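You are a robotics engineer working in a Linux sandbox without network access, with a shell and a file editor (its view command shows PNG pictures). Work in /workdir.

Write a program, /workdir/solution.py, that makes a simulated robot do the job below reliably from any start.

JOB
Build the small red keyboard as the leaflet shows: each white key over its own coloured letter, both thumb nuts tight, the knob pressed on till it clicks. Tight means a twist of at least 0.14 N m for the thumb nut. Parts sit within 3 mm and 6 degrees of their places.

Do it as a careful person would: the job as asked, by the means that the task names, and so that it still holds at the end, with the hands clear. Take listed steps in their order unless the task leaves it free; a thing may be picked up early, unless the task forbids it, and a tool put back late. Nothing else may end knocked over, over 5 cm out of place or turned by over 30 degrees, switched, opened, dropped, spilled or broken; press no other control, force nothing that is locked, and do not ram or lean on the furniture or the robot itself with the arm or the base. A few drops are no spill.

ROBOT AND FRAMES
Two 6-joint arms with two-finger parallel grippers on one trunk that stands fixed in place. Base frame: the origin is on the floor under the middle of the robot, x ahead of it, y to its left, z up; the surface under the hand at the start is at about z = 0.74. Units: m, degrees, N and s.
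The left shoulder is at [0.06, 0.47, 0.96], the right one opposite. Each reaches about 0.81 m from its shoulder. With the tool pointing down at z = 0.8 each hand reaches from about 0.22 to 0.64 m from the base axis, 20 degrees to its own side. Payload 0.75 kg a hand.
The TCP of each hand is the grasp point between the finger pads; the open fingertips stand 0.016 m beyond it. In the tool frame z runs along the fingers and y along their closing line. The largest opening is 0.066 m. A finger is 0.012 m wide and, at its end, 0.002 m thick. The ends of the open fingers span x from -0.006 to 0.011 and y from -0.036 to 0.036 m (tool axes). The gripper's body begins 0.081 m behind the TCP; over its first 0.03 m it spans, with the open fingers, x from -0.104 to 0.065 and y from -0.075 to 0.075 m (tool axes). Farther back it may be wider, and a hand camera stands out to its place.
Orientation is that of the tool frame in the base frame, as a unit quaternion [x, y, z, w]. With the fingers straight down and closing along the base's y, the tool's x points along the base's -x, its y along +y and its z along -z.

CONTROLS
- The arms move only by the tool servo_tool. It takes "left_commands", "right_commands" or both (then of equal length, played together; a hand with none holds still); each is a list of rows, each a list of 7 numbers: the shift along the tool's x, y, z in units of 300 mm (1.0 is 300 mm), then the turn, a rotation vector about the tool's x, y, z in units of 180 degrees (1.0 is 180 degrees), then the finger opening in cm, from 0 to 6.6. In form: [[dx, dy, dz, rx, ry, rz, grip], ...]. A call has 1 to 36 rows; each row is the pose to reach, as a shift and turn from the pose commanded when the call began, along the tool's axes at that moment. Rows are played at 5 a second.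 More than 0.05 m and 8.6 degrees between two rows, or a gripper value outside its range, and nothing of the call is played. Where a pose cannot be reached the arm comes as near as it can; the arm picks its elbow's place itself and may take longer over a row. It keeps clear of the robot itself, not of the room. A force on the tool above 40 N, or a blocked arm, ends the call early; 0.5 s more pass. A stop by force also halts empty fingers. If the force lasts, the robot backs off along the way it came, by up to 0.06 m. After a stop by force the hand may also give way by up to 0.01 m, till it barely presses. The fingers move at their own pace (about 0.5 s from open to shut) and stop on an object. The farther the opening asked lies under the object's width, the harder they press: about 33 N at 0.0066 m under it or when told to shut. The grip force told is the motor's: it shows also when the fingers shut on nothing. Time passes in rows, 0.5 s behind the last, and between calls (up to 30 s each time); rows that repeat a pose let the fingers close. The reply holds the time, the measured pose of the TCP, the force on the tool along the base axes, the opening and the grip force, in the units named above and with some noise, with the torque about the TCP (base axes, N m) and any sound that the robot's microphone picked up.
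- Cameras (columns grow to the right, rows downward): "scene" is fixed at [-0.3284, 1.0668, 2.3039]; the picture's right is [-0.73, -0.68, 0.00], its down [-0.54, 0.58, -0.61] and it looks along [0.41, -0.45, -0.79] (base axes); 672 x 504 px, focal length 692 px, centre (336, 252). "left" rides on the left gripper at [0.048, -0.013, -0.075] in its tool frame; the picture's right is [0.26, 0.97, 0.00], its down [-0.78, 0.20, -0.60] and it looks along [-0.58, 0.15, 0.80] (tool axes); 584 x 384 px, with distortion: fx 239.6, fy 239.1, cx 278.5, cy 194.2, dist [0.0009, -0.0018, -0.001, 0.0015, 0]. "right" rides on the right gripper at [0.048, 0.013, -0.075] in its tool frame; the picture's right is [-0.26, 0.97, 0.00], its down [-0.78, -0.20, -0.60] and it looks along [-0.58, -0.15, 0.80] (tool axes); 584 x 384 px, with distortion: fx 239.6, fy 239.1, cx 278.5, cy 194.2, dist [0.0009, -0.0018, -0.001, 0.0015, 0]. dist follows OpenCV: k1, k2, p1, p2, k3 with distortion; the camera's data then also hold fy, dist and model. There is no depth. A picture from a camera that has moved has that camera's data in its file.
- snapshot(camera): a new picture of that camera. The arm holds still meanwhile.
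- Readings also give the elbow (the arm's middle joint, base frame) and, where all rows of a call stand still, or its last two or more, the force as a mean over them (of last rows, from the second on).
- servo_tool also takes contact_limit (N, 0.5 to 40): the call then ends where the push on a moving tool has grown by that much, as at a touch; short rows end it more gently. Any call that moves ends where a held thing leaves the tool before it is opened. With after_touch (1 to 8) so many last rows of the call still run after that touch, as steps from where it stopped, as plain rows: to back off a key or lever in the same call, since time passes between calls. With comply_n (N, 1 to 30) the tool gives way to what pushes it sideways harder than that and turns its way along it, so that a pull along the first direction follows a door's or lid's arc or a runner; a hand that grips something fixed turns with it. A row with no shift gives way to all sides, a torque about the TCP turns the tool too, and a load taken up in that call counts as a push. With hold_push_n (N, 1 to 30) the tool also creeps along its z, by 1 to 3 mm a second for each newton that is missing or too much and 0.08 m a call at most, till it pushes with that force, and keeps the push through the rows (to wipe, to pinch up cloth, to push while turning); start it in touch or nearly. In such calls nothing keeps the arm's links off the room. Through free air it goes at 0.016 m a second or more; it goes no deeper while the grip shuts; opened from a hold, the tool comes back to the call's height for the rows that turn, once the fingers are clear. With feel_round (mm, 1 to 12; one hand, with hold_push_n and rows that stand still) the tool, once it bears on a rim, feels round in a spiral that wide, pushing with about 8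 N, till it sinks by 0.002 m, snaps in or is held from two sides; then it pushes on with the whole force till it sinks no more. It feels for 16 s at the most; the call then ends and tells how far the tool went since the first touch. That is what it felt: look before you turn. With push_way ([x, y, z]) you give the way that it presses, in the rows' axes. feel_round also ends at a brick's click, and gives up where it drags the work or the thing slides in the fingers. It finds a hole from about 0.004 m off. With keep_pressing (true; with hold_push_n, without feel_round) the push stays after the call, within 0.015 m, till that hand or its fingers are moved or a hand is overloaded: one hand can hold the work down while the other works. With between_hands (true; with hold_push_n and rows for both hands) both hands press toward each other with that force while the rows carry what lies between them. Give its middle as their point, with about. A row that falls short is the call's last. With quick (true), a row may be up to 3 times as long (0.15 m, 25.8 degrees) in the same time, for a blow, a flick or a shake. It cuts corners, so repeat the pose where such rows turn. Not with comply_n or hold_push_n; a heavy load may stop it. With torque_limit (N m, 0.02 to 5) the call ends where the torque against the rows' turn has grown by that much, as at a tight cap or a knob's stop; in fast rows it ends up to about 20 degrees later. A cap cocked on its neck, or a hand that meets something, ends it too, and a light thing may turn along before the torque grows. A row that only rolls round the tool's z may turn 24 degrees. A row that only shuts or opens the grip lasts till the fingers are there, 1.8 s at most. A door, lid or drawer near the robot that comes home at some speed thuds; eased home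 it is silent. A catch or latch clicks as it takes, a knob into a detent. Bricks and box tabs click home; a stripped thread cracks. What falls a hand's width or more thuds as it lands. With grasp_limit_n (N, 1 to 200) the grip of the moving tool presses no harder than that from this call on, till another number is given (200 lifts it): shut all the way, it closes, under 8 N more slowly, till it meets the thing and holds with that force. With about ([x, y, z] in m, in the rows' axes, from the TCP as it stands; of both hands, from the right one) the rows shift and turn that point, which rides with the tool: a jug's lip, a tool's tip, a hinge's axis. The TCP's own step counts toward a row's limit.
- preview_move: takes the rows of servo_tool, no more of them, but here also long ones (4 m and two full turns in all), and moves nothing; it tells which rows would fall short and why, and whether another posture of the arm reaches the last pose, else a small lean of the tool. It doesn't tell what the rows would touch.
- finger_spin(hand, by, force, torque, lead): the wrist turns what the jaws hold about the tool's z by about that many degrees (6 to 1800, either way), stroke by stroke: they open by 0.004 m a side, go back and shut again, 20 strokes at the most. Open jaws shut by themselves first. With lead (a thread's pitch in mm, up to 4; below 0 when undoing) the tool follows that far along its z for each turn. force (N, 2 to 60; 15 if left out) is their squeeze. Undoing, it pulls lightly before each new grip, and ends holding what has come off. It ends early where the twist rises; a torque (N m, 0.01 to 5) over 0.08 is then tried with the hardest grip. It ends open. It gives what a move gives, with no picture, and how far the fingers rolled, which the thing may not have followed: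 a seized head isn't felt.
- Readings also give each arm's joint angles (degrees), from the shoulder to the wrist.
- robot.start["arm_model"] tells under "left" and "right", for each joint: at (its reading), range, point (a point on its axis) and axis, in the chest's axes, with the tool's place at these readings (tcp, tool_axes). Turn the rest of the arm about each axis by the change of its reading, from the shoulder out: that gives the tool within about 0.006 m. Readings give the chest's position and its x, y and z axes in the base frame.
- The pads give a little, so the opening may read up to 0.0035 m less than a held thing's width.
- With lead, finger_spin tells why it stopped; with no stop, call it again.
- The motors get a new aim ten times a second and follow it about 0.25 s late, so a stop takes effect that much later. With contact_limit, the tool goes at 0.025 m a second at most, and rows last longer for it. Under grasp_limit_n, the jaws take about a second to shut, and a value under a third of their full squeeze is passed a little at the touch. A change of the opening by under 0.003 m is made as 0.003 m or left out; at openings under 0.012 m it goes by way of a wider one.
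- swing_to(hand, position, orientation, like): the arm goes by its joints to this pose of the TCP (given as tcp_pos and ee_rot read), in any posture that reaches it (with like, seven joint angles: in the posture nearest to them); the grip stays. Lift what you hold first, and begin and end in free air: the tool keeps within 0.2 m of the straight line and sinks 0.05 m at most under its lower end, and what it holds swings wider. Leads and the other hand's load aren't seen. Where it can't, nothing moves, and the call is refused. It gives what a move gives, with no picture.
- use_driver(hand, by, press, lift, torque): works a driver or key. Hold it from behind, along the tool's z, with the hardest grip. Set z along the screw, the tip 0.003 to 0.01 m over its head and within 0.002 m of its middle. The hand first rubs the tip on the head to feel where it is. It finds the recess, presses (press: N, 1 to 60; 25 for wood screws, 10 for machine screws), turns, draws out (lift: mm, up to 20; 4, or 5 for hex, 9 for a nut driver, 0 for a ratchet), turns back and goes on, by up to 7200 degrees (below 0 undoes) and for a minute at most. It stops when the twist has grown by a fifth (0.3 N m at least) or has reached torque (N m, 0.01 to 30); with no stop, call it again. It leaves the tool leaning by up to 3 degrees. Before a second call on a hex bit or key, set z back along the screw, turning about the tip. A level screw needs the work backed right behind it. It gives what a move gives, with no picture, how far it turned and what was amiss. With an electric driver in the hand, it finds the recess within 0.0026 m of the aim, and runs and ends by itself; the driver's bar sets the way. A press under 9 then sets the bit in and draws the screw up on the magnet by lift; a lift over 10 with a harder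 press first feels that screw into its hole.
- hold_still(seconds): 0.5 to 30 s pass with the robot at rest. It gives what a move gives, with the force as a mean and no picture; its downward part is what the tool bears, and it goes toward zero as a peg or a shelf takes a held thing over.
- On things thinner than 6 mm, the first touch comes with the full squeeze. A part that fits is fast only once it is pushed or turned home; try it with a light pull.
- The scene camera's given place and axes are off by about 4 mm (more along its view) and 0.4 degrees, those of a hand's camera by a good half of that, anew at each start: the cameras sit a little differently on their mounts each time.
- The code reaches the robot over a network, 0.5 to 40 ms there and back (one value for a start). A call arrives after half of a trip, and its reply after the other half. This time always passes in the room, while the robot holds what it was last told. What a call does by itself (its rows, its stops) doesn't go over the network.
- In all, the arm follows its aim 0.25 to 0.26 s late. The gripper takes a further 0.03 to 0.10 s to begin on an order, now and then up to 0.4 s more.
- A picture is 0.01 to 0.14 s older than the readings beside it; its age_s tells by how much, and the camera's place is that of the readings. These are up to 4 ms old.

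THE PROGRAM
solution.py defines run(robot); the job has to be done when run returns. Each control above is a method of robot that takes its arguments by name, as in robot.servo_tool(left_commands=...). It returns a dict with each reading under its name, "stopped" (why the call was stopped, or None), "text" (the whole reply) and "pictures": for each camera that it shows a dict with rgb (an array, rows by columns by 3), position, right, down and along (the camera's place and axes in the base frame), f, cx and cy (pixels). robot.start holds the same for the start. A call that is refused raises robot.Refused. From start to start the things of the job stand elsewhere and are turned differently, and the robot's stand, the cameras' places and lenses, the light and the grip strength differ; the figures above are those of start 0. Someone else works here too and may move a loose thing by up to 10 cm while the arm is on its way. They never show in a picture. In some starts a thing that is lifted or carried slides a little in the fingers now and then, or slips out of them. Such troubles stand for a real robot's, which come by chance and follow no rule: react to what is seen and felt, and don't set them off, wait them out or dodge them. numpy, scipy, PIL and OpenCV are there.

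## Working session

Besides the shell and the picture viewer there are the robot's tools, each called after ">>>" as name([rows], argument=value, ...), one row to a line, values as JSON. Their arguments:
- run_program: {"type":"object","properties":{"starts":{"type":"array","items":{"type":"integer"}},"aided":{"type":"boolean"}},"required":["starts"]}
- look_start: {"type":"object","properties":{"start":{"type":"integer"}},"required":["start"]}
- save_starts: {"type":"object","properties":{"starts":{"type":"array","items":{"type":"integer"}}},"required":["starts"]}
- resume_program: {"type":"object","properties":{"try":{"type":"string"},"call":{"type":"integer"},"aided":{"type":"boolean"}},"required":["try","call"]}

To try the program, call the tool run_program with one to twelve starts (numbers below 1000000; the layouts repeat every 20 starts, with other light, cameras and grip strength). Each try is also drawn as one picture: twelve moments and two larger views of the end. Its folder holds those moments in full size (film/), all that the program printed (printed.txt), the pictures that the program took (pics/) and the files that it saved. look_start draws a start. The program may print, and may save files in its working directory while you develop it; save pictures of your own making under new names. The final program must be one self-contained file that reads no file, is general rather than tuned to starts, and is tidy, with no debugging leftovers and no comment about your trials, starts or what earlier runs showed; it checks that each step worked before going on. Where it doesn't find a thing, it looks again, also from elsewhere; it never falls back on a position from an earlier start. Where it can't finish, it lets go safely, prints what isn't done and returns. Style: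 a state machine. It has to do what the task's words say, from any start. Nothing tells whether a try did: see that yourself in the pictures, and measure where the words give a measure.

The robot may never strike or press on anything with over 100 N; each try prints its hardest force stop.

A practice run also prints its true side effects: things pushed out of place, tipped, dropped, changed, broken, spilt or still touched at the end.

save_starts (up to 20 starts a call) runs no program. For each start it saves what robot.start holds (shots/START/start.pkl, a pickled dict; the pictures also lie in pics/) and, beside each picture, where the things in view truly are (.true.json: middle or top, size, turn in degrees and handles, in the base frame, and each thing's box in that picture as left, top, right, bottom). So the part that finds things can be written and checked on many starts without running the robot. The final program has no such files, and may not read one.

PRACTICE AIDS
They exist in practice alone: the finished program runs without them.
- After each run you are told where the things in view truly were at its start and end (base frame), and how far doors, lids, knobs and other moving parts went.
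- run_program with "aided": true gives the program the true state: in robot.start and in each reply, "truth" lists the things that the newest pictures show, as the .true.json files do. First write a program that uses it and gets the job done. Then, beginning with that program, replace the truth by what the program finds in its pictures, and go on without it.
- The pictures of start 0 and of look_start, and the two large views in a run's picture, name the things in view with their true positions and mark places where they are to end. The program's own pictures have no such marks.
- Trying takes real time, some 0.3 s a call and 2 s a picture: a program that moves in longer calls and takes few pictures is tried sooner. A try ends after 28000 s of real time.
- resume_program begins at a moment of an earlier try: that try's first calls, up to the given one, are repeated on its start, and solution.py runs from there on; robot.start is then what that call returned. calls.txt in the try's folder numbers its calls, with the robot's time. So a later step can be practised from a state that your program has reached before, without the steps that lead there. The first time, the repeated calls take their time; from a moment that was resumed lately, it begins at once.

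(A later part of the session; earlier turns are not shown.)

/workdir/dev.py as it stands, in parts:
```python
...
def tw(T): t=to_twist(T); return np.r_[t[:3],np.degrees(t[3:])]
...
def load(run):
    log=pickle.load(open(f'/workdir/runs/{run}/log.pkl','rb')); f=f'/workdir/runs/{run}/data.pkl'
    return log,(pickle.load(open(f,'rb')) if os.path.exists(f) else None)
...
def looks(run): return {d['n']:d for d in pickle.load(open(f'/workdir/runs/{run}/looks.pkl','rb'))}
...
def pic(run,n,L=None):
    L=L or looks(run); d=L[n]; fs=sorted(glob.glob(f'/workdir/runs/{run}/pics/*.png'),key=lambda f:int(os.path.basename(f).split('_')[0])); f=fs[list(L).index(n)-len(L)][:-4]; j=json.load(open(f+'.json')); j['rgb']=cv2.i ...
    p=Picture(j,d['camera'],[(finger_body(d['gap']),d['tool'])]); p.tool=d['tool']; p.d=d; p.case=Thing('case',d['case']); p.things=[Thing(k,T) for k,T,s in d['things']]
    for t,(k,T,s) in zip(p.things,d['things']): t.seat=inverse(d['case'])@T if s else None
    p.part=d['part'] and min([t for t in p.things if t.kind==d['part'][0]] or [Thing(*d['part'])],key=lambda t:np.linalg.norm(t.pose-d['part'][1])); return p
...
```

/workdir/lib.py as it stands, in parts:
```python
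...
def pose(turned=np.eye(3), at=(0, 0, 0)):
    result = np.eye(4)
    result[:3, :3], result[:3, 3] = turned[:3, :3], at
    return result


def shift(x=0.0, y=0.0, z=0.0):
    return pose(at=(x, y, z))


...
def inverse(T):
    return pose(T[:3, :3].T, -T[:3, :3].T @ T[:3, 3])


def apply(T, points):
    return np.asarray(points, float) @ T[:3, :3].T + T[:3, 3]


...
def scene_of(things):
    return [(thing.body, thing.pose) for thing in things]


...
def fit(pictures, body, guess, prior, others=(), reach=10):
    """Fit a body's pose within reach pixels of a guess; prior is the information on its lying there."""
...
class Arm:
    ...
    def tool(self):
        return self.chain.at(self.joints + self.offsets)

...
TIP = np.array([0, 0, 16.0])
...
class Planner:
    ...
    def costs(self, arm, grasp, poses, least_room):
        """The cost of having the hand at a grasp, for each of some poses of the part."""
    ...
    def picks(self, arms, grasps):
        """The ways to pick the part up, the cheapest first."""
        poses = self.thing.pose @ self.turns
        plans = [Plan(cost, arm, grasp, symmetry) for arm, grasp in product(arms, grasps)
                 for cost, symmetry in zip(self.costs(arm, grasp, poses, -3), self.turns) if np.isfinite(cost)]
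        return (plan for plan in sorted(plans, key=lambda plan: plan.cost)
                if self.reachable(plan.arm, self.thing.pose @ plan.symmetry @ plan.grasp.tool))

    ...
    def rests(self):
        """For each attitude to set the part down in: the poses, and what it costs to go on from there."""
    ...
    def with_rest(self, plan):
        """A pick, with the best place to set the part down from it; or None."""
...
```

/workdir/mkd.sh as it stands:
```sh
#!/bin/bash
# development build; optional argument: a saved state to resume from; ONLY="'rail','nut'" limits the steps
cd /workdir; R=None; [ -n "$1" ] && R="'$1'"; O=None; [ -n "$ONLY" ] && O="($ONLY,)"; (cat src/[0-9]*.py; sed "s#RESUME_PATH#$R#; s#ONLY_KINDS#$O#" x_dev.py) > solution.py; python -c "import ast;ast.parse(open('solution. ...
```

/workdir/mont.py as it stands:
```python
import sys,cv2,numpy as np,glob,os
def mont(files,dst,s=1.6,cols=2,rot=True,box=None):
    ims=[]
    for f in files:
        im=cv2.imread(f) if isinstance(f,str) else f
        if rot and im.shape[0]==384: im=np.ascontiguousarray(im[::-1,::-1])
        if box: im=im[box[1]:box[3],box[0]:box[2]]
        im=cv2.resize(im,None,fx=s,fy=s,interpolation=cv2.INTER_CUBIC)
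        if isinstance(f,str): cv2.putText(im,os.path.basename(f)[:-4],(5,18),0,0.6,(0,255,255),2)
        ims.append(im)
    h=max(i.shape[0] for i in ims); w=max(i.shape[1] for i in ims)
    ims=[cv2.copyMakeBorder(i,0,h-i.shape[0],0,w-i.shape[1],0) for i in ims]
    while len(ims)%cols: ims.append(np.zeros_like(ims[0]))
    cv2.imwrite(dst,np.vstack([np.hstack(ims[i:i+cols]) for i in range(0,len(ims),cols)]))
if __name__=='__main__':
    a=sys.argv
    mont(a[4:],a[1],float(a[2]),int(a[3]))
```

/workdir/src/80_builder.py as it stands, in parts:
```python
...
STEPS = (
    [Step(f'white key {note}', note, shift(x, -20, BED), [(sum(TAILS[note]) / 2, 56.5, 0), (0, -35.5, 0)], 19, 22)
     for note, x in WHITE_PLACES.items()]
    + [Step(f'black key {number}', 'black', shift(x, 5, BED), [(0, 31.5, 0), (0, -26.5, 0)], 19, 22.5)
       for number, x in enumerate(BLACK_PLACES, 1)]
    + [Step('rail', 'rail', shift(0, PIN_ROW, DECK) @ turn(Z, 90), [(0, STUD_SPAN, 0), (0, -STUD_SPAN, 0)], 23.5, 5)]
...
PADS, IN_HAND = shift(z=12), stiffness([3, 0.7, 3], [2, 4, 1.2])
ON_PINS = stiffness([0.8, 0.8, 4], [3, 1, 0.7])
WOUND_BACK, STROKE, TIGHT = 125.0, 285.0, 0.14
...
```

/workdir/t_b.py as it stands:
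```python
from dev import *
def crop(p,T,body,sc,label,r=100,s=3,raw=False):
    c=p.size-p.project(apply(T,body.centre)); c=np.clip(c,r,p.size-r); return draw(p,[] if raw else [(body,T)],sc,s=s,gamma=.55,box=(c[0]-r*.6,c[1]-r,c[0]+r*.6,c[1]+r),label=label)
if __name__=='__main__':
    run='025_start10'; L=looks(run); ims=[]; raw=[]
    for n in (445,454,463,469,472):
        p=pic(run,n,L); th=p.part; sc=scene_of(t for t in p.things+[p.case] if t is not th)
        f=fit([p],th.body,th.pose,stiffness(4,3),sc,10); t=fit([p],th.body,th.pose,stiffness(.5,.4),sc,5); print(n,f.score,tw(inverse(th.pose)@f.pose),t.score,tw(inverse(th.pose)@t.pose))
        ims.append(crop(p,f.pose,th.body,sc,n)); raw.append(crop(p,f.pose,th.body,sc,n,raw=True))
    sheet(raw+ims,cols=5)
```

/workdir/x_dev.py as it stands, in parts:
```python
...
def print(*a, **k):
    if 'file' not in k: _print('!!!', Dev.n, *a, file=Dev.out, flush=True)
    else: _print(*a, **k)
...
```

View /workdir/v/a.png

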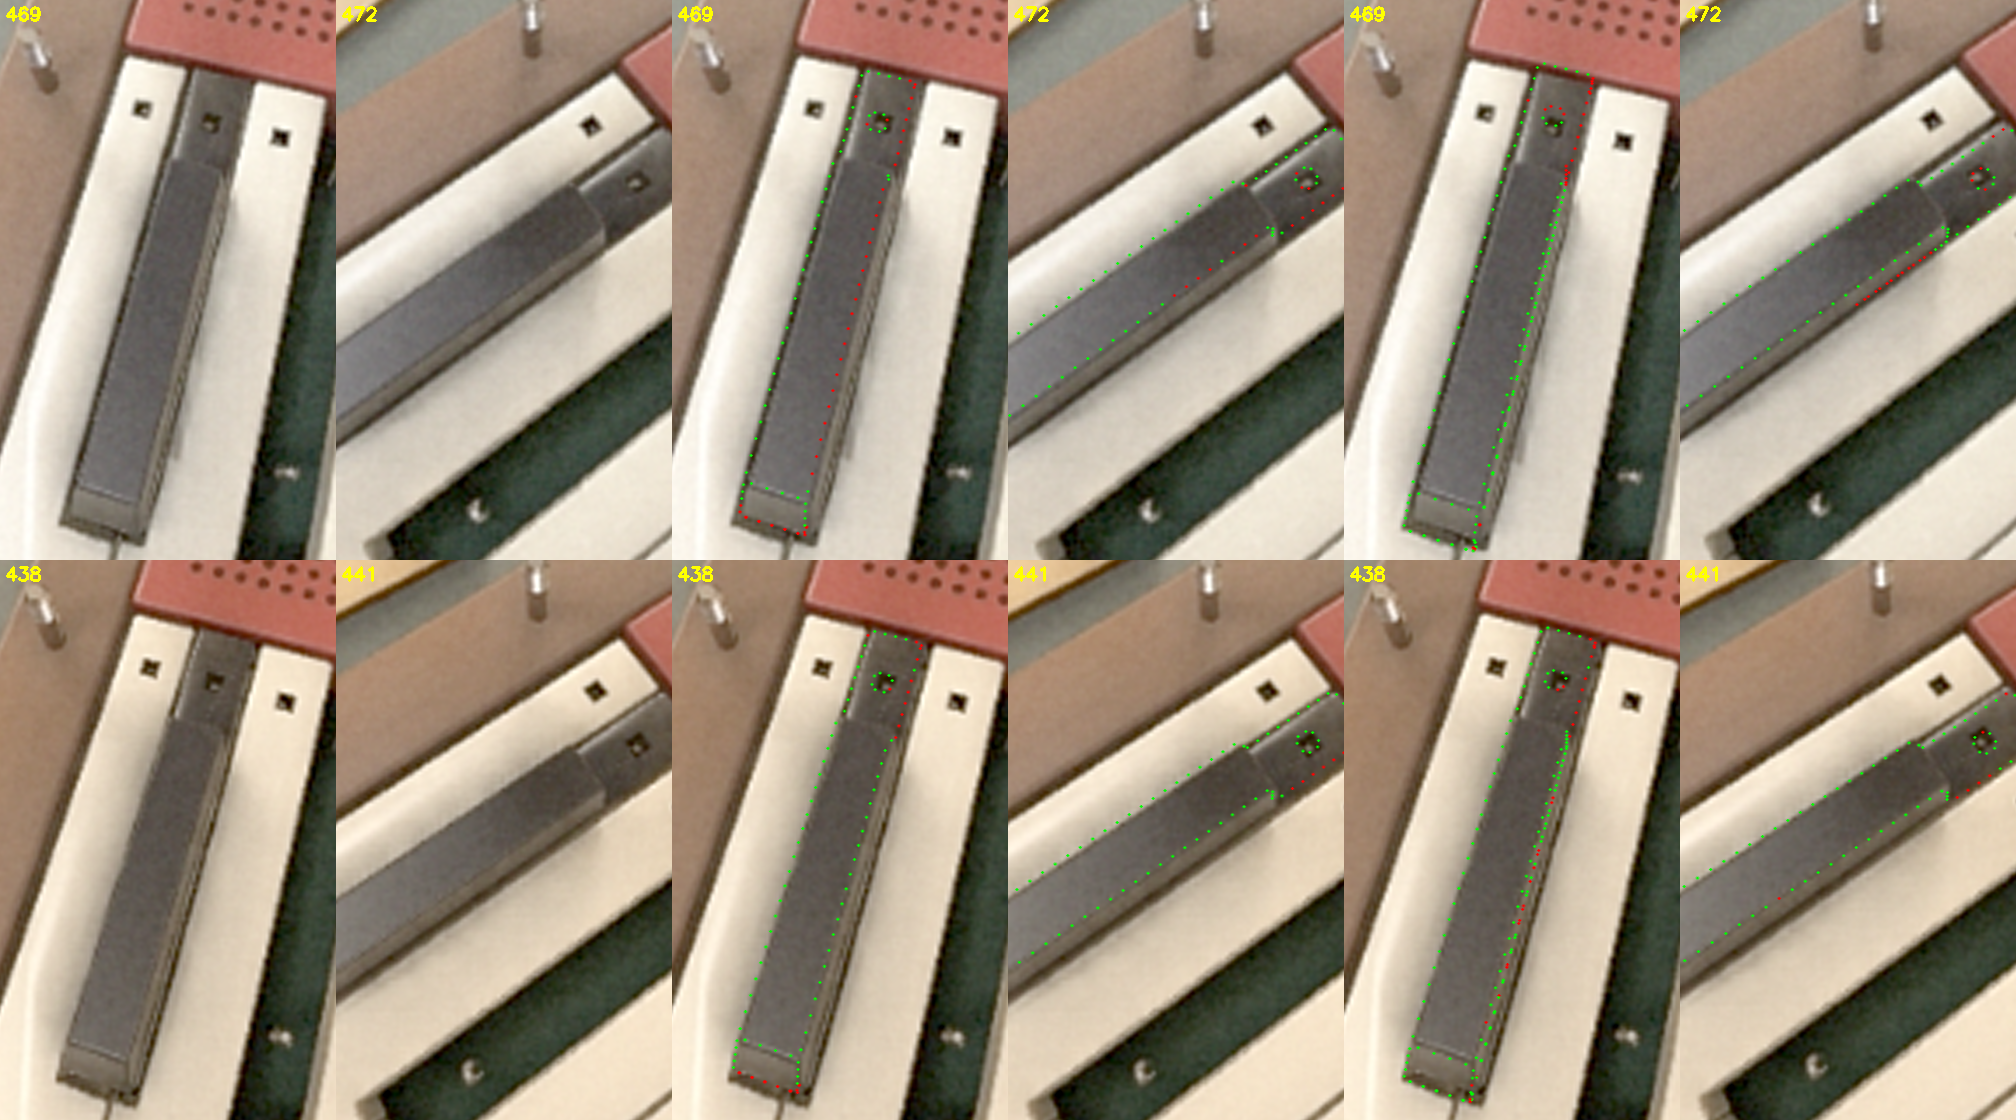

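```bash
cd /workdir; export OMP_NUM_THREADS=1 OPENBLAS_NUM_THREADS=1; sed -i 's/ON_PINS = stiffness(\[0.8, 0.8, 4\], \[3, 1, 0.7\])/ON_PINS = stiffness([0.2, 0.3, 4], [3, 0.4, 0.25])/' src/80_builder.py; cat > t_ck.py <<'E'
from t_b import *
for run,ns in (('025_start10',(472,539)),('025_start11',(441,))):
    L=looks(run)
    for n in ns:
        p=pic(run,n,L); th=p.part; sc=scene_of(t for t in p.things+[p.case] if t is not th)
        for dz in (0,-5,-10):
            f=fit([p],th.body,th.pose@shift(z=dz),ON_PINS,[] if dz else sc,14); print(run,n,dz,'%.2f/%d'%(f.score,f.extent),tw(inverse(th.pose)@f.pose))
B=pickle.load(open('/tmp/bench8.pkl','rb')); th=[t for t in B.things if t.kind=='F'][0]; print(th.pose)
P=Planner(B,th,STEPS[3].seat,[]); pk=list(P.picks(B.arms,P.grasps)); print(len(pk))
for pl in pk[:12]: print(pl.arm.side,'%.1f'%pl.cost,apply(pl.grasp.tool,TIP),pl.grasp.tool[:3,2])
for poses,c in P.rests(): print(len(poses),np.sort(c)[:5])
E
python t_ck.py
```

```text
025_start10 472 0 0.67/79 [ 0.3   0.06  0.21  0.05  0.62 -0.32]
025_start10 472 -5 0.70/87 [ 0.2   0.13  0.18  0.12  0.74 -0.31]
025_start10 472 -10 0.70/88 [ 0.16  0.11 -0.2   0.16  0.69 -0.31]
025_start10 539 0 0.77/67 [-0.09  0.02 -3.92 -2.68  0.05 -0.18]
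025_start10 539 -5 0.70/85 [-0.    0.12 -2.69 -2.99  0.4  -0.1 ]
025_start10 539 -10 0.70/85 [-0.05  0.13 -3.08 -2.7   0.33 -0.11]
025_start11 441 0 0.68/79 [ 0.11  0.08  0.12  0.5   0.41 -0.15]
025_start11 441 -5 0.70/88 [ 0.12  0.06 -0.08  0.35  0.35 -0.19]
025_start11 441 -10 0.70/88 [ 0.11  0.06 -0.27  0.35  0.32 -0.2 ]
[[  -0.     -1.      0.01  471.15]
 [   0.01   -0.01   -1.   -258.44]
 [   1.     -0.      0.01  747.28]
 [   0.      0.      0.      1.  ]]
43
right 4.9 [  5.6 -30.   10. ] [-0.97 -0.26 -0.  ]
right 5.0 [-3.7  3.  10. ] [-0.97 -0.26 -0.  ]
right 5.4 [  5.6 -30.   10. ] [-0.97 -0.26 -0.  ]
right 5.9 [-3.7 48.  10. ] [-0.97 -0.26 -0.  ]
right 6.1 [-5.2 25.  10. ] [-1.  0. -0.]
right 6.3 [-3.7 25.  10. ] [-0.97 -0.26 -0.  ]
right 6.4 [-5.2 48.  10. ] [-1.  0. -0.]
right 6.9 [-5.2 48.  10. ] [-1. -0. -0.]
right 6.9 [  5.6 -30.   10. ] [-0.97 -0.26 -0.  ]
right 7.4 [  5.6 -30.   10. ] [-0.97 -0.26 -0.  ]
right 7.6 [-5.2  3.  10. ] [-1.  0. -0.]
right 7.9 [  4.1 -30.   10. ] [-1.  0. -0.]
16 [1.07 1.12 1.14 1.2  1.21]
2625 [7.01 7.01 7.01 7.01 7.01]
```

```bash
cd /workdir; export OMP_NUM_THREADS=1 OPENBLAS_NUM_THREADS=1; python - <<'E'
import json,glob
for n in range(20):
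    f=glob.glob(f'/workdir/shots/{n}/pics/*scene*.true.json')
    T=json.load(open(f[0])); T=T if isinstance(T,list) else T.get('things',T)
    odd=[(t['name'],t['centre'],t['tilt'],t['foot_top_z']) for t in T if t.get('tilt',0)>2 and any(k in t['name'] for k in('key','nut','knob'))]
    print(n,len([t for t in T if any(k in t['name'] for k in('key','nut','knob'))]),[ (t['centre'][:2],t['yaw']) for t in T if 'case' in t['name']],odd)
E
cat > t_p8.py <<'E'
from dev import *
B=pickle.load(open('/tmp/bench8.pkl','rb')); th=[t for t in B.things if t.kind=='F'][0]
P=Planner(B,th,STEPS[3].seat,[]); pk=list(P.picks(B.arms,P.grasps)); poses,on=P.rests()[-1]
for pl in pk:
    if abs(pl.grasp.tool[1,2])>.4:
        c=P.costs(pl.arm,pl.grasp,poses,1); r=P.with_rest(pl)
        print(pl.arm.side,'%.1f'%pl.cost,apply(pl.grasp.tool,TIP),pl.grasp.tool[:3,2],pl.grasp.tool[:3,0],np.isfinite(c).sum(),np.isfinite(c+on).sum(),r and r.cost)
E
python t_p8.py
```

```text
0 16 [([0.418, 0.274], -93.0)] []
1 16 [([0.373, 0.279], -96.0)] []
2 16 [([0.439, 0.226], -85.0)] []
3 16 [([0.376, 0.227], -91.0)] []
4 16 [([0.445, 0.234], -86.0)] []
5 16 [([0.456, 0.133], -92.0)] []
6 16 [([0.393, 0.271], -92.0)] [('piano key', [0.4, 0.727, 0.754], 13, [0.74, 0.768])]
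7 16 [([0.406, 0.275], -91.0)] []
8 16 [([0.37, 0.186], -94.0)] [('piano key', [0.473, -0.269, 0.751], 90, [0.74, 0.762]), ('wide piano key', [0.311, -0.179, 0.755], 15, [0.74, 0.77])]
9 16 [([0.47, 0.335], -88.0)] [('piano key', [0.42, -0.113, 0.756], 10, [0.74, 0.772])]
10 16 [([0.413, 0.28], -90.0)] []
11 16 [([0.419, 0.27], -91.0)] [('piano key', [0.354, -0.17, 0.755], 7, [0.74, 0.77])]
12 16 [([0.41, 0.29], -91.0)] [('piano key', [0.421, 0.736, 0.755], 5, [0.74, 0.77]), ('key rail', [0.318, 0.727, 0.753], 3, [0.74, 0.765]), ('thumb nut', [0.294, -0.026, 0.75], 44, [0.738, 0.763])]
13 16 [([0.463, 0.23], -90.0)] []
14 16 [([0.413, 0.28], -90.0)] []
15 16 [([0.45, 0.228], -89.0)] [('piano key', [0.361, -0.212, 0.756], 5, [0.74, 0.772])]
16 16 [([0.43, 0.284], -87.0)] [('piano key', [0.455, -0.16, 0.756], 8, [0.74, 0.771]), ('piano key', [0.469, 0.736, 0.755], 11, [0.739, 0.77])]
17 16 [([0.357, 0.331], -88.0)] []
18 16 [([0.462, 0.185], -94.0)] []
19 16 [([0.411, 0.279], -92.0)] [('piano key', [0.413, 0.737, 0.755], 5, [0.74, 0.769])]
right 16.1 [-2.2 48.  10. ] [-0.87  0.5  -0.  ] [0.5  0.87 0.  ] 0 0 None
right 16.6 [  7.1 -30.   10. ] [-0.87  0.5  -0.  ] [-0.5  -0.87  0.  ] 0 0 None
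right 17.1 [  7.1 -30.   10. ] [-0.87  0.5  -0.  ] [-0.5  -0.87  0.  ] 0 0 None
right 17.6 [-2.2 25.  10. ] [-0.87  0.5  -0.  ] [0.5  0.87 0.  ] 0 0 None
right 19.9 [-2.2  3.  10. ] [-0.87  0.5  -0.  ] [0.5  0.87 0.  ] 0 0 None
right 20.7 [  7.1 -30.   10. ] [-0.87  0.5  -0.  ] [0.5  0.87 0.  ] 0 0 None
right 21.2 [  7.1 -30.   10. ] [-0.87  0.5  -0.  ] [0.5  0.87 0.  ] 0 0 None
```

```bash
cd /workdir; ONLY="'rail','nut','knob'" ./mkd.sh
```

```text
(no output)
```

>>> run_program(starts=[0,1,2,3,4,5,6,7], aided=true)

```text
start 0: the program ran to its end; ended at 877 s after 489 calls; force stops 0; side effects: kb nut1 is still touched; picture: runs/026_start0/film.png
truly, at the start (base frame, m): small keyboard case middle [0.418, 0.274, 0.77], turned -93.0 degrees; piano key middle [0.481, 0.628, 0.756], turned -94.0 degrees; piano key middle [0.481, -0.016, 0.756], turned -92.0 degrees; piano key middle [0.47, 0.464, 0.756], turned -94.0 degrees; piano key middle [0.512, -0.158, 0.756], turned -98.0 degrees; piano key middle [0.49, 0.728, 0.756], turned 72.0 degrees; piano key middle [0.483, 0.083, 0.756], turned -92.0 degrees; piano key middle [0.476, 0.546, 0.756], turned -94.0 degrees; wide piano key middle [0.479, -0.065, 0.756], turned -92.0 degrees; piano key middle [0.484, 0.669, 0.762], turned -94.0 degrees; piano key middle [0.478, 0.587, 0.762], turned -94.0 degrees; piano key middle [0.473, 0.505, 0.762], turned -94.0 degrees; piano key middle [0.482, 0.033, 0.762], turned -92.0 degrees; piano key middle [0.362, -0.1, 0.762], turned 31.0 degrees; key rail middle [0.368, 0.594, 0.753], turned -94.0 degrees; thumb nut middle [0.556, 0.045, 0.752], turned -141.0 degrees
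truly, at the end (base frame, m): small keyboard case middle [0.41, 0.258, 0.77], turned -93.0 degrees; piano key middle [0.481, 0.628, 0.756], turned -94.0 degrees; piano key middle [0.481, -0.016, 0.756], turned -92.0 degrees; piano key middle [0.47, 0.464, 0.756], turned -94.0 degrees; piano key middle [0.512, -0.158, 0.756], turned -98.0 degrees; piano key middle [0.49, 0.728, 0.756], turned 72.0 degrees; piano key middle [0.483, 0.083, 0.756], turned -92.0 degrees; piano key middle [0.476, 0.546, 0.756], turned -94.0 degrees; wide piano key middle [0.479, -0.065, 0.756], turned -92.0 degrees; piano key middle [0.484, 0.669, 0.762], turned -94.0 degrees; piano key middle [0.478, 0.587, 0.762], turned -94.0 degrees; piano key middle [0.473, 0.505, 0.762], turned -94.0 degrees; piano key middle [0.482, 0.033, 0.762], turned -92.0 degrees; piano key middle [0.362, -0.1, 0.762], turned 31.0 degrees; key rail middle [0.446, 0.255, 0.783], turned 87.0 degrees; thumb nut middle [0.452, 0.364, 0.797], turned 101.0 degrees
sim 0 calls 489 real 962 cpu 98 left 3 troubles 18

start 1: the program ran to its end; ended at 719 s after 406 calls; force stops 0; side effects: kb rail is still touched; picture: runs/026_start1/film.png
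truly, at the start (base frame, m): small keyboard case middle [0.373, 0.279, 0.77], turned -96.0 degrees; piano key middle [0.42, 0.639, 0.756], turned -93.0 degrees; piano key middle [0.431, -0.011, 0.756], turned -70.0 degrees; piano key middle [0.44, 0.478, 0.756], turned -90.0 degrees; piano key middle [0.443, -0.173, 0.756], turned 126.0 degrees; piano key middle [0.425, 0.721, 0.756], turned -93.0 degrees; piano key middle [0.397, 0.082, 0.756], turned -70.0 degrees; piano key middle [0.415, 0.557, 0.756], turned -93.0 degrees; wide piano key middle [0.448, -0.057, 0.756], turned -70.0 degrees; piano key middle [0.423, 0.68, 0.762], turned -93.0 degrees; piano key middle [0.418, 0.598, 0.762], turned -93.0 degrees; piano key middle [0.413, 0.516, 0.762], turned -93.0 degrees; piano key middle [0.437, 0.03, 0.762], turned 112.0 degrees; piano key middle [0.508, -0.067, 0.762], turned -69.0 degrees; key rail middle [0.307, 0.604, 0.753], turned -93.0 degrees; thumb nut middle [0.304, 0.023, 0.752], turned 110.0 degrees
truly, at the end (base frame, m): small keyboard case middle [0.373, 0.279, 0.77], turned -96.0 degrees; piano key middle [0.42, 0.639, 0.756], turned -93.0 degrees; piano key middle [0.431, -0.011, 0.756], turned -70.0 degrees; piano key middle [0.439, 0.477, 0.756], turned -90.0 degrees; piano key middle [0.443, -0.173, 0.756], turned 126.0 degrees; piano key middle [0.424, 0.721, 0.756], turned -94.0 degrees; piano key middle [0.397, 0.082, 0.756], turned -70.0 degrees; piano key middle [0.415, 0.557, 0.756], turned -93.0 degrees; wide piano key middle [0.448, -0.057, 0.756], turned -70.0 degrees; piano key middle [0.422, 0.68, 0.762], turned -94.0 degrees; piano key middle [0.417, 0.598, 0.762], turned -93.0 degrees; piano key middle [0.412, 0.516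, 0.762], turned -93.0 degrees; piano key middle [0.437, 0.03, 0.762], turned 112.0 degrees; piano key middle [0.508, -0.067, 0.762], turned -69.0 degrees; key rail middle [0.306, 0.58, 0.784], turned -93.0 degrees; thumb nut middle [0.304, 0.023, 0.752], turned 110.0 degrees
sim 720 calls 406 real 839 cpu 80 left 4 troubles 18

start 2: the program ran to its end; ended at 953 s after 524 calls; force stops 0; side effects: none; picture: runs/026_start2/film.png
truly, at the start (base frame, m): small keyboard case middle [0.439, 0.226, 0.77], turned -85.0 degrees; piano key middle [0.486, 0.57, 0.756], turned -98.0 degrees; piano key middle [0.485, -0.045, 0.756], turned -92.0 degrees; piano key middle [0.463, 0.408, 0.756], turned -98.0 degrees; piano key middle [0.483, -0.22, 0.756], turned -129.0 degrees; piano key middle [0.497, 0.651, 0.756], turned -98.0 degrees; piano key middle [0.489, 0.053, 0.756], turned -92.0 degrees; piano key middle [0.475, 0.489, 0.756], turned -98.0 degrees; wide piano key middle [0.483, -0.094, 0.756], turned -92.0 degrees; piano key middle [0.492, 0.611, 0.762], turned -98.0 degrees; piano key middle [0.48, 0.529, 0.762], turned -98.0 degrees; piano key middle [0.469, 0.448, 0.762], turned -98.0 degrees; piano key middle [0.487, 0.004, 0.762], turned -92.0 degrees; piano key middle [0.481, -0.143, 0.762], turned -92.0 degrees; key rail middle [0.365, 0.609, 0.753], turned 82.0 degrees; thumb nut middle [0.37, 0.015, 0.752], turned 120.0 degrees
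truly, at the end (base frame, m): small keyboard case middle [0.453, 0.212, 0.77], turned -94.0 degrees; piano key middle [0.486, 0.57, 0.756], turned -98.0 degrees; piano key middle [0.485, -0.045, 0.756], turned -92.0 degrees; piano key middle [0.463, 0.408, 0.756], turned -98.0 degrees; piano key middle [0.483, -0.22, 0.756], turned -129.0 degrees; piano key middle [0.497, 0.651, 0.756], turned -98.0 degrees; piano key middle [0.489, 0.053, 0.756], turned -92.0 degrees; piano key middle [0.474, 0.489, 0.756], turned -98.0 degrees; wide piano key middle [0.483, -0.094, 0.756], turned -92.0 degrees; piano key middle [0.492, 0.611, 0.762], turned -98.0 degrees; piano key middle [0.48, 0.529, 0.762], turned -98.0 degrees; piano key middle [0.469, 0.448, 0.762], turned -98.0 degrees; piano key middle [0.487, 0.004, 0.762], turned -92.0 degrees; piano key middle [0.481, -0.143, 0.762], turned -92.0 degrees; key rail middle [0.49, 0.21, 0.783], turned -94.0 degrees; thumb nut middle [0.498, 0.317, 0.797], turned -110.0 degrees
sim 953 calls 524 real 992 cpu 136 left 3 troubles 6

start 3: the program ran to its end; ended at 1119 s after 590 calls; force stops 2, the hardest at 48 N; side effects: none; picture: runs/026_start3/film.png
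truly, at the start (base frame, m): small keyboard case middle [0.376, 0.227, 0.77], turned -91.0 degrees; piano key middle [0.397, 0.589, 0.756], turned -84.0 degrees; piano key middle [0.449, -0.05, 0.756], turned -90.0 degrees; piano key middle [0.415, 0.426, 0.756], turned -84.0 degrees; piano key middle [0.448, -0.197, 0.756], turned -90.0 degrees; piano key middle [0.388, 0.671, 0.756], turned -84.0 degrees; piano key middle [0.45, 0.049, 0.756], turned -90.0 degrees; piano key middle [0.406, 0.508, 0.756], turned -84.0 degrees; wide piano key middle [0.449, -0.099, 0.756], turned -90.0 degrees; piano key middle [0.392, 0.63, 0.762], turned -84.0 degrees; piano key middle [0.413, 0.55, 0.762], turned 105.0 degrees; piano key middle [0.41, 0.467, 0.762], turned -84.0 degrees; piano key middle [0.449, -0.001, 0.762], turned -90.0 degrees; piano key middle [0.404, -0.16, 0.762], turned 92.0 degrees; key rail middle [0.291, 0.536, 0.753], turned -84.0 degrees; thumb nut middle [0.328, 0.0, 0.752], turned 178.0 degrees
truly, at the end (base frame, m): small keyboard case middle [0.38, 0.227, 0.77], turned -93.0 degrees; piano key middle [0.397, 0.589, 0.756], turned -84.0 degrees; piano key middle [0.45, -0.05, 0.756], turned -91.0 degrees; piano key middle [0.415, 0.426, 0.756], turned -84.0 degrees; piano key middle [0.448, -0.198, 0.756], turned -91.0 degrees; piano key middle [0.388, 0.671, 0.756], turned -84.0 degrees; piano key middle [0.45, 0.048, 0.756], turned -90.0 degrees; piano key middle [0.406, 0.508, 0.756], turned -84.0 degrees; wide piano key middle [0.449, -0.099, 0.756], turned -91.0 degrees; piano key middle [0.392, 0.63, 0.762], turned -84.0 degrees; piano key middle [0.413, 0.55, 0.762], turned 105.0 degrees; piano key middle [0.41, 0.467, 0.762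], turned -84.0 degrees; piano key middle [0.45, -0.001, 0.762], turned -90.0 degrees; piano key middle [0.405, -0.16, 0.762], turned 92.0 degrees; key rail middle [0.417, 0.224, 0.783], turned 87.0 degrees; thumb nut middle [0.422, 0.333, 0.797], turned -8.0 degrees
sim 1119 calls 590 real 1188 cpu 166 left 3 troubles 12

start 4: the program ran to its end; ended at 990 s after 527 calls; force stops 0; side effects: none; picture: runs/026_start4/film.png
truly, at the start (base frame, m): small keyboard case middle [0.445, 0.234, 0.77], turned -86.0 degrees; piano key middle [0.447, 0.586, 0.756], turned -86.0 degrees; piano key middle [0.486, -0.056, 0.756], turned -89.0 degrees; piano key middle [0.459, 0.423, 0.756], turned -86.0 degrees; piano key middle [0.487, -0.204, 0.756], turned -89.0 degrees; piano key middle [0.441, 0.668, 0.756], turned -86.0 degrees; piano key middle [0.484, 0.042, 0.756], turned -89.0 degrees; piano key middle [0.453, 0.505, 0.756], turned -86.0 degrees; wide piano key middle [0.486, -0.106, 0.756], turned -89.0 degrees; piano key middle [0.444, 0.627, 0.762], turned -86.0 degrees; piano key middle [0.45, 0.545, 0.762], turned -86.0 degrees; piano key middle [0.456, 0.464, 0.762], turned -86.0 degrees; piano key middle [0.507, -0.013, 0.762], turned -91.0 degrees; piano key middle [0.487, -0.155, 0.762], turned -89.0 degrees; key rail middle [0.339, 0.537, 0.753], turned -86.0 degrees; thumb nut middle [0.377, -0.01, 0.752], turned 160.0 degrees
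truly, at the end (base frame, m): small keyboard case middle [0.439, 0.217, 0.77], turned -88.0 degrees; piano key middle [0.447, 0.586, 0.756], turned -86.0 degrees; piano key middle [0.486, -0.056, 0.756], turned -89.0 degrees; piano key middle [0.459, 0.423, 0.756], turned -86.0 degrees; piano key middle [0.487, -0.204, 0.756], turned -89.0 degrees; piano key middle [0.441, 0.668, 0.756], turned -86.0 degrees; piano key middle [0.484, 0.042, 0.756], turned -89.0 degrees; piano key middle [0.453, 0.505, 0.756], turned -86.0 degrees; wide piano key middle [0.486, -0.106, 0.756], turned -89.0 degrees; piano key middle [0.444, 0.627, 0.762], turned -86.0 degrees; piano key middle [0.45, 0.545, 0.762], turned -86.0 degrees; piano key middle [0.456, 0.464, 0.762], turned -86.0 degrees; piano key middle [0.507, -0.013, 0.762], turned -91.0 degrees; piano key middle [0.487, -0.155, 0.762], turned -89.0 degrees; key rail middle [0.475, 0.217, 0.783], turned 92.0 degrees; thumb nut middle [0.5, 0.285, 0.783], turned -6.0 degrees
sim 990 calls 527 real 1051 cpu 135 left 3 troubles 6

start 5: the program ran to its end; ended at 654 s after 384 calls; force stops 0; side effects: none; picture: runs/026_start5/film.png
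truly, at the start (base frame, m): small keyboard case middle [0.456, 0.133, 0.77], turned -92.0 degrees; piano key middle [0.455, 0.464, 0.756], turned -87.0 degrees; piano key middle [0.459, -0.138, 0.756], turned -95.0 degrees; piano key middle [0.465, 0.301, 0.756], turned -87.0 degrees; piano key middle [0.369, -0.291, 0.756], turned -104.0 degrees; piano key middle [0.45, 0.546, 0.756], turned -87.0 degrees; piano key middle [0.467, -0.04, 0.756], turned -95.0 degrees; piano key middle [0.46, 0.383, 0.756], turned -87.0 degrees; wide piano key middle [0.455, -0.187, 0.756], turned -95.0 degrees; piano key middle [0.453, 0.505, 0.762], turned -87.0 degrees; piano key middle [0.458, 0.423, 0.762], turned -87.0 degrees; piano key middle [0.463, 0.342, 0.762], turned -87.0 degrees; piano key middle [0.502, -0.083, 0.762], turned -97.0 degrees; piano key middle [0.485, -0.239, 0.762], turned -75.0 degrees; key rail middle [0.347, 0.417, 0.753], turned -87.0 degrees; thumb nut middle [0.341, -0.07, 0.752], turned -79.0 degrees
truly, at the end (base frame, m): small keyboard case middle [0.432, 0.139, 0.77], turned -91.0 degrees; piano key middle [0.455, 0.464, 0.756], turned -87.0 degrees; piano key middle [0.459, -0.138, 0.756], turned -95.0 degrees; piano key middle [0.465, 0.301, 0.756], turned -87.0 degrees; piano key middle [0.369, -0.291, 0.756], turned -104.0 degrees; piano key middle [0.45, 0.546, 0.756], turned -87.0 degrees; piano key middle [0.467, -0.04, 0.756], turned -95.0 degrees; piano key middle [0.46, 0.383, 0.756], turned -87.0 degrees; wide piano key middle [0.455, -0.187, 0.756], turned -95.0 degrees; piano key middle [0.453, 0.505, 0.762], turned -87.0 degrees; piano key middle [0.458, 0.423, 0.762], turned -87.0 degrees; piano key middle [0.463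, 0.342, 0.762], turned -87.0 degrees; piano key middle [0.502, -0.083, 0.762], turned -97.0 degrees; piano key middle [0.485, -0.239, 0.762], turned -75.0 degrees; key rail middle [0.467, 0.139, 0.783], turned -91.0 degrees; thumb nut middle [0.341, -0.07, 0.752], turned -79.0 degrees
sim 654 calls 384 real 734 cpu 141 left 4 troubles 4

start 6: the program ran to its end; ended at 980 s after 519 calls; force stops 0; side effects: none; picture: runs/026_start6/film.png
truly, at the start (base frame, m): small keyboard case middle [0.393, 0.271, 0.77], turned -92.0 degrees; piano key middle [0.406, 0.613, 0.756], turned -89.0 degrees; piano key middle [0.423, 0.005, 0.756], turned -92.0 degrees; piano key middle [0.41, 0.449, 0.756], turned -89.0 degrees; piano key middle [0.316, -0.162, 0.756], turned 153.0 degrees; piano key middle [0.4, 0.727, 0.754], turned 98.0 degrees; piano key middle [0.427, 0.103, 0.756], turned -92.0 degrees; piano key middle [0.408, 0.531, 0.756], turned -89.0 degrees; wide piano key middle [0.421, -0.044, 0.756], turned -92.0 degrees; piano key middle [0.405, 0.654, 0.762], turned -89.0 degrees; piano key middle [0.407, 0.572, 0.762], turned -89.0 degrees; piano key middle [0.409, 0.49, 0.762], turned -89.0 degrees; piano key middle [0.494, 0.055, 0.762], turned 66.0 degrees; piano key middle [0.419, -0.094, 0.762], turned -92.0 degrees; key rail middle [0.296, 0.57, 0.753], turned -89.0 degrees; thumb nut middle [0.319, 0.054, 0.752], turned -43.0 degrees
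truly, at the end (base frame, m): small keyboard case middle [0.396, 0.291, 0.77], turned -93.0 degrees; piano key middle [0.406, 0.613, 0.756], turned -89.0 degrees; piano key middle [0.423, 0.005, 0.756], turned -92.0 degrees; piano key middle [0.41, 0.449, 0.756], turned -89.0 degrees; piano key middle [0.316, -0.162, 0.756], turned 153.0 degrees; piano key middle [0.4, 0.727, 0.754], turned 98.0 degrees; piano key middle [0.427, 0.103, 0.756], turned -92.0 degrees; piano key middle [0.408, 0.531, 0.756], turned -89.0 degrees; wide piano key middle [0.421, -0.044, 0.756], turned -92.0 degrees; piano key middle [0.405, 0.654, 0.762], turned -89.0 degrees; piano key middle [0.407, 0.572, 0.762], turned -89.0 degrees; piano key middle [0.409, 0.49, 0.762], turned -89.0 degrees; piano key middle [0.494, 0.055, 0.762], turned 66.0 degrees; piano key middle [0.419, -0.094, 0.762], turned -92.0 degrees; key rail middle [0.432, 0.288, 0.783], turned 87.0 degrees; thumb nut middle [0.457, 0.417, 0.751], turned -8.0 degrees
sim 980 calls 519 real 1095 cpu 143 left 3 troubles 11

start 7: the program ran to its end; ended at 351 s after 220 calls; force stops 0; side effects: none; picture: runs/026_start7/film.png
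truly, at the start (base frame, m): small keyboard case middle [0.406, 0.275, 0.77], turned -91.0 degrees; piano key middle [0.42, 0.611, 0.756], turned -96.0 degrees; piano key middle [0.443, -0.004, 0.756], turned -76.0 degrees; piano key middle [0.401, 0.448, 0.756], turned -96.0 degrees; piano key middle [0.479, -0.148, 0.756], turned -76.0 degrees; piano key middle [0.429, 0.693, 0.756], turned -96.0 degrees; piano key middle [0.419, 0.091, 0.756], turned -76.0 degrees; piano key middle [0.41, 0.53, 0.756], turned -96.0 degrees; wide piano key middle [0.455, -0.052, 0.756], turned -76.0 degrees; piano key middle [0.424, 0.652, 0.762], turned -96.0 degrees; piano key middle [0.415, 0.571, 0.762], turned -96.0 degrees; piano key middle [0.406, 0.489, 0.762], turned -96.0 degrees; piano key middle [0.431, 0.043, 0.762], turned -76.0 degrees; piano key middle [0.487, -0.099, 0.762], turned 106.0 degrees; key rail middle [0.305, 0.583, 0.753], turned -96.0 degrees; thumb nut middle [0.303, 0.073, 0.752], turned 26.0 degrees
truly, at the end (base frame, m): small keyboard case middle [0.406, 0.275, 0.77], turned -91.0 degrees; piano key middle [0.42, 0.611, 0.756], turned -96.0 degrees; piano key middle [0.443, -0.004, 0.756], turned -76.0 degrees; piano key middle [0.401, 0.448, 0.756], turned -96.0 degrees; piano key middle [0.479, -0.148, 0.756], turned -76.0 degrees; piano key middle [0.429, 0.693, 0.756], turned -96.0 degrees; piano key middle [0.419, 0.091, 0.756], turned -76.0 degrees; piano key middle [0.411, 0.53, 0.756], turned -96.0 degrees; wide piano key middle [0.455, -0.052, 0.756], turned -76.0 degrees; piano key middle [0.424, 0.652, 0.762], turned -96.0 degrees; piano key middle [0.415, 0.571, 0.762], turned -96.0 degrees; piano key middle [0.406, 0.489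, 0.762], turned -96.0 degrees; piano key middle [0.431, 0.043, 0.762], turned -76.0 degrees; piano key middle [0.487, -0.099, 0.762], turned 106.0 degrees; key rail middle [0.305, 0.573, 0.753], turned -96.0 degrees; thumb nut middle [0.303, 0.073, 0.752], turned 26.0 degrees
sim 351 calls 220 real 537 cpu 72 left 4 troubles 14
```

```bash
cd /workdir; for s in 1 7; do echo "=== $s"; grep -v "^    stock\|RECOVER" runs/026_start$s/dev.txt | cut -c1-190 | head -48; done; for s in 0 1 2 3 4 5 6 7; do grep "stock" runs/026_start$s/dev.txt | head -2 | cut -c1-14 | tr '\n' ' '; done
```

```text
=== 1
0 CALIBRATE
45 SURVEY
    offsets [array([ 1.4, -0.1,  0.4, -3. ,  0.1,  2.6]), array([-1. , -0. ,  0. ,  2.2,  2.6,  0.6])] 14
97 DRAW_NEAR
97 CHOOSE rail
    plan rail [305.1 605.  751.2] tilt 0 left cost 0.6 tips [ 0.  23.5  5. ] pitch 0 open 36 
97 INSPECT
    [101] seen 0.77/204 [-0.4  0.3  0.  -0.5  0.2  0.1]
    plan rail [305.4 604.6 751.2] tilt 1 left cost 0.7 tips [ 0.  23.5  5. ] pitch 0 open 36 
101 PICK
    [105] hover 0.80/195 [ 0.2  0.5  0.2  0.2 -0.8 -0. ]
    settle 1 calls 0.14
    gap 20.9 at [-0.7 -0.2 -0.2  0.1  0.2  0.1]
109 ALIGN
    [118] see_load 0.77/146 [-0.   0.2  0.7 -0.2 -1.4 -0.2]
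    [118] follow_case 0.84/379 [-0.4  0.2 -0.3  0.  -0.1  0. ]
    settle 5 calls 0.52
123 INSERT
    [127] see_load 0.81/139 [ 0.5  1.4 -1.3 -1.2 -0.6 -0.4]
    off seat [1.5 3.7]
!!! 127 insert: the part has not gone onto its pins
128 ALIGN
    [132] see_load 0.79/144 [-0.1 -0.4  0.1  0.2 -0.   0. ]
    [132] follow_case 0.84/392 [ 0.2 -0.1 -0.2  0.  -0.1  0. ]
    settle 2 calls 0.35
134 INSERT
    [138] see_load 0.81/146 [-0.4 -0.1  4.2  0.7  0.5  0.2]
    off seat [ 7.3 22.7]
!!! 138 insert: the part has not gone onto its pins
139 SET_DOWN
    [145] see_load 0.81/119 [ 0.3 -3.6 -2.2 -0.3  2.1 -0.1]
149 CHOOSE rail
    plan rail [305.3 604.1 751.4] tilt 1 left cost 0.7 tips [ 0.  23.5  5. ] pitch 0 open 36 
149 INSPECT
    [153] seen 0.78/205 [ 0.1  2.7 -0.3 -0.1  0.9  0.1]
    plan rail [304.9 601.4 751.1] tilt 1 left cost 0.7 tips [ 0.  23.5  5. ] pitch 0 open 36 
153 PICK
    [157] hover 0.80/195 [ 0.1  0.   0.2  0.1 -0.1 -0. ]
    settle 4 calls 0.43
    gap 20.9 at [-0.3  0.8 -0.4 -0.3  0.1 -0.4]
164 ALIGN
    [171] see_load 0.80/141 [ 0.3  0.6 -0.3 -0.6 -2.1 -0.9]
    [171] follow_case 0.84/366 [ 0.   0.3 -0.2  0.  -0.1  0. ]
    settle 6 calls 0.36
177 INSERT
    [181] see_load 0.80/145 [-0.4  0.8  3.8  0.9  0.5  0.5]
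    off seat [ 8.  22.6]
!!! 181 insert: the part has not gone onto its pins
=== 7
0 CALIBRATE
45 SURVEY
    offsets [array([ 0.2,  0.2, -0.3, -0.6,  0.9,  2.2]), array([ 0.5, -0.2,  0.7, -0.9, -1.1, -0.8])] 14
97 DRAW_NEAR
97 CHOOSE rail
    plan rail [302.4 582.7 752.7] tilt 0 left cost 0.7 tips [ 0.  23.5  5. ] pitch 0 open 36 
97 INSPECT
    [100] seen 0.77/212 [-0.5  0.6 -0.4 -0.3  0.6  0.1]
    plan rail [302.7 582.  752.2] tilt 0 left cost 0.7 tips [ 0.  23.5  5. ] pitch 0 open 36 
100 PICK
    [104] hover 0.79/195 [ 0.4 -0.9  1.   1.  -1.1  0. ]
    settle 2 calls 0.49
    gap 21.2 at [-0.   0.   0.1  0.2  0.3  0.1]
109 ALIGN
    [117] see_load 0.80/140 [-0.7  0.9  0.4 -0.7 -1.6 -0.1]
    [117] follow_case 0.85/413 [-0.2 -0.3  0.6 -0.  -0.  -0. ]
    settle 6 calls 0.04
123 INSERT
    [127] see_load 0.79/144 [ 0.2  3.7 12.2  1.1 -0.1 -0.2]
    off seat [ 6.3 24.4]
!!! 127 insert: the part has not gone onto its pins
128 ALIGN
    [132] see_load 0.77/145 [-0.   0.8  0.3 -0.3 -0.2 -0.1]
    [132] follow_case 0.85/371 [ 0.1  0.   0.8 -0.  -0.   0. ]
    settle 2 calls 0.48
134 INSERT
    [138] see_load 0.75/135 [0.  0.2 3.2 0.5 0.1 0.1]
    off seat [ 4.8 12.1]
!!! 138 insert: the part has not gone onto its pins
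139 SET_DOWN
    [144] see_load 0.72/158 [ 0.1 -0.6 -0.3  0.3  0.2  0.2]
!!! 145 set_down: a pose is out of reach
146 SET_DOWN
    [150] see_load 0.70/161 [ 0.  -0.4  0.   0.1  0.   0.1]
!!! 151 set_down: a pose is out of reach
152 SET_DOWN
    [156] see_load 0.69/161 [ 0.1 -0.4 -0.1  0.1 -0.   0.1]
!!! 157 set_down: a pose is out of reach
158 SET_DOWN
    [162] see_load 0.71/160 [-0.   0.2  0.1 -0.   0.1  0. ]
!!! 163 set_down: a pose is out of reach
164 SET_DOWN
    [168] see_load 0.70/160 [ 0.   0.2  0.1 -0.   0.   0. ]
!!! 169 set_down: a pose is out of reach
170 SET_DOWN
    [174] see_load 0.69/159 [ 0.  -0.3 -0.   0.   0.   0. ]
!!! 175 set_down: a pose is out of reach
176 SET_DOWN
    stock 17 [     stock 17 [     stock 17 [     stock 17 [     stock 17 [     stock 17 [     stock 17 [     stock 17 [     stock 17 [     stock 17 [     stock 17 [     stock 17 [     stock 17 [     stock 17 [     stock 17 [     stock 17 [ 
```

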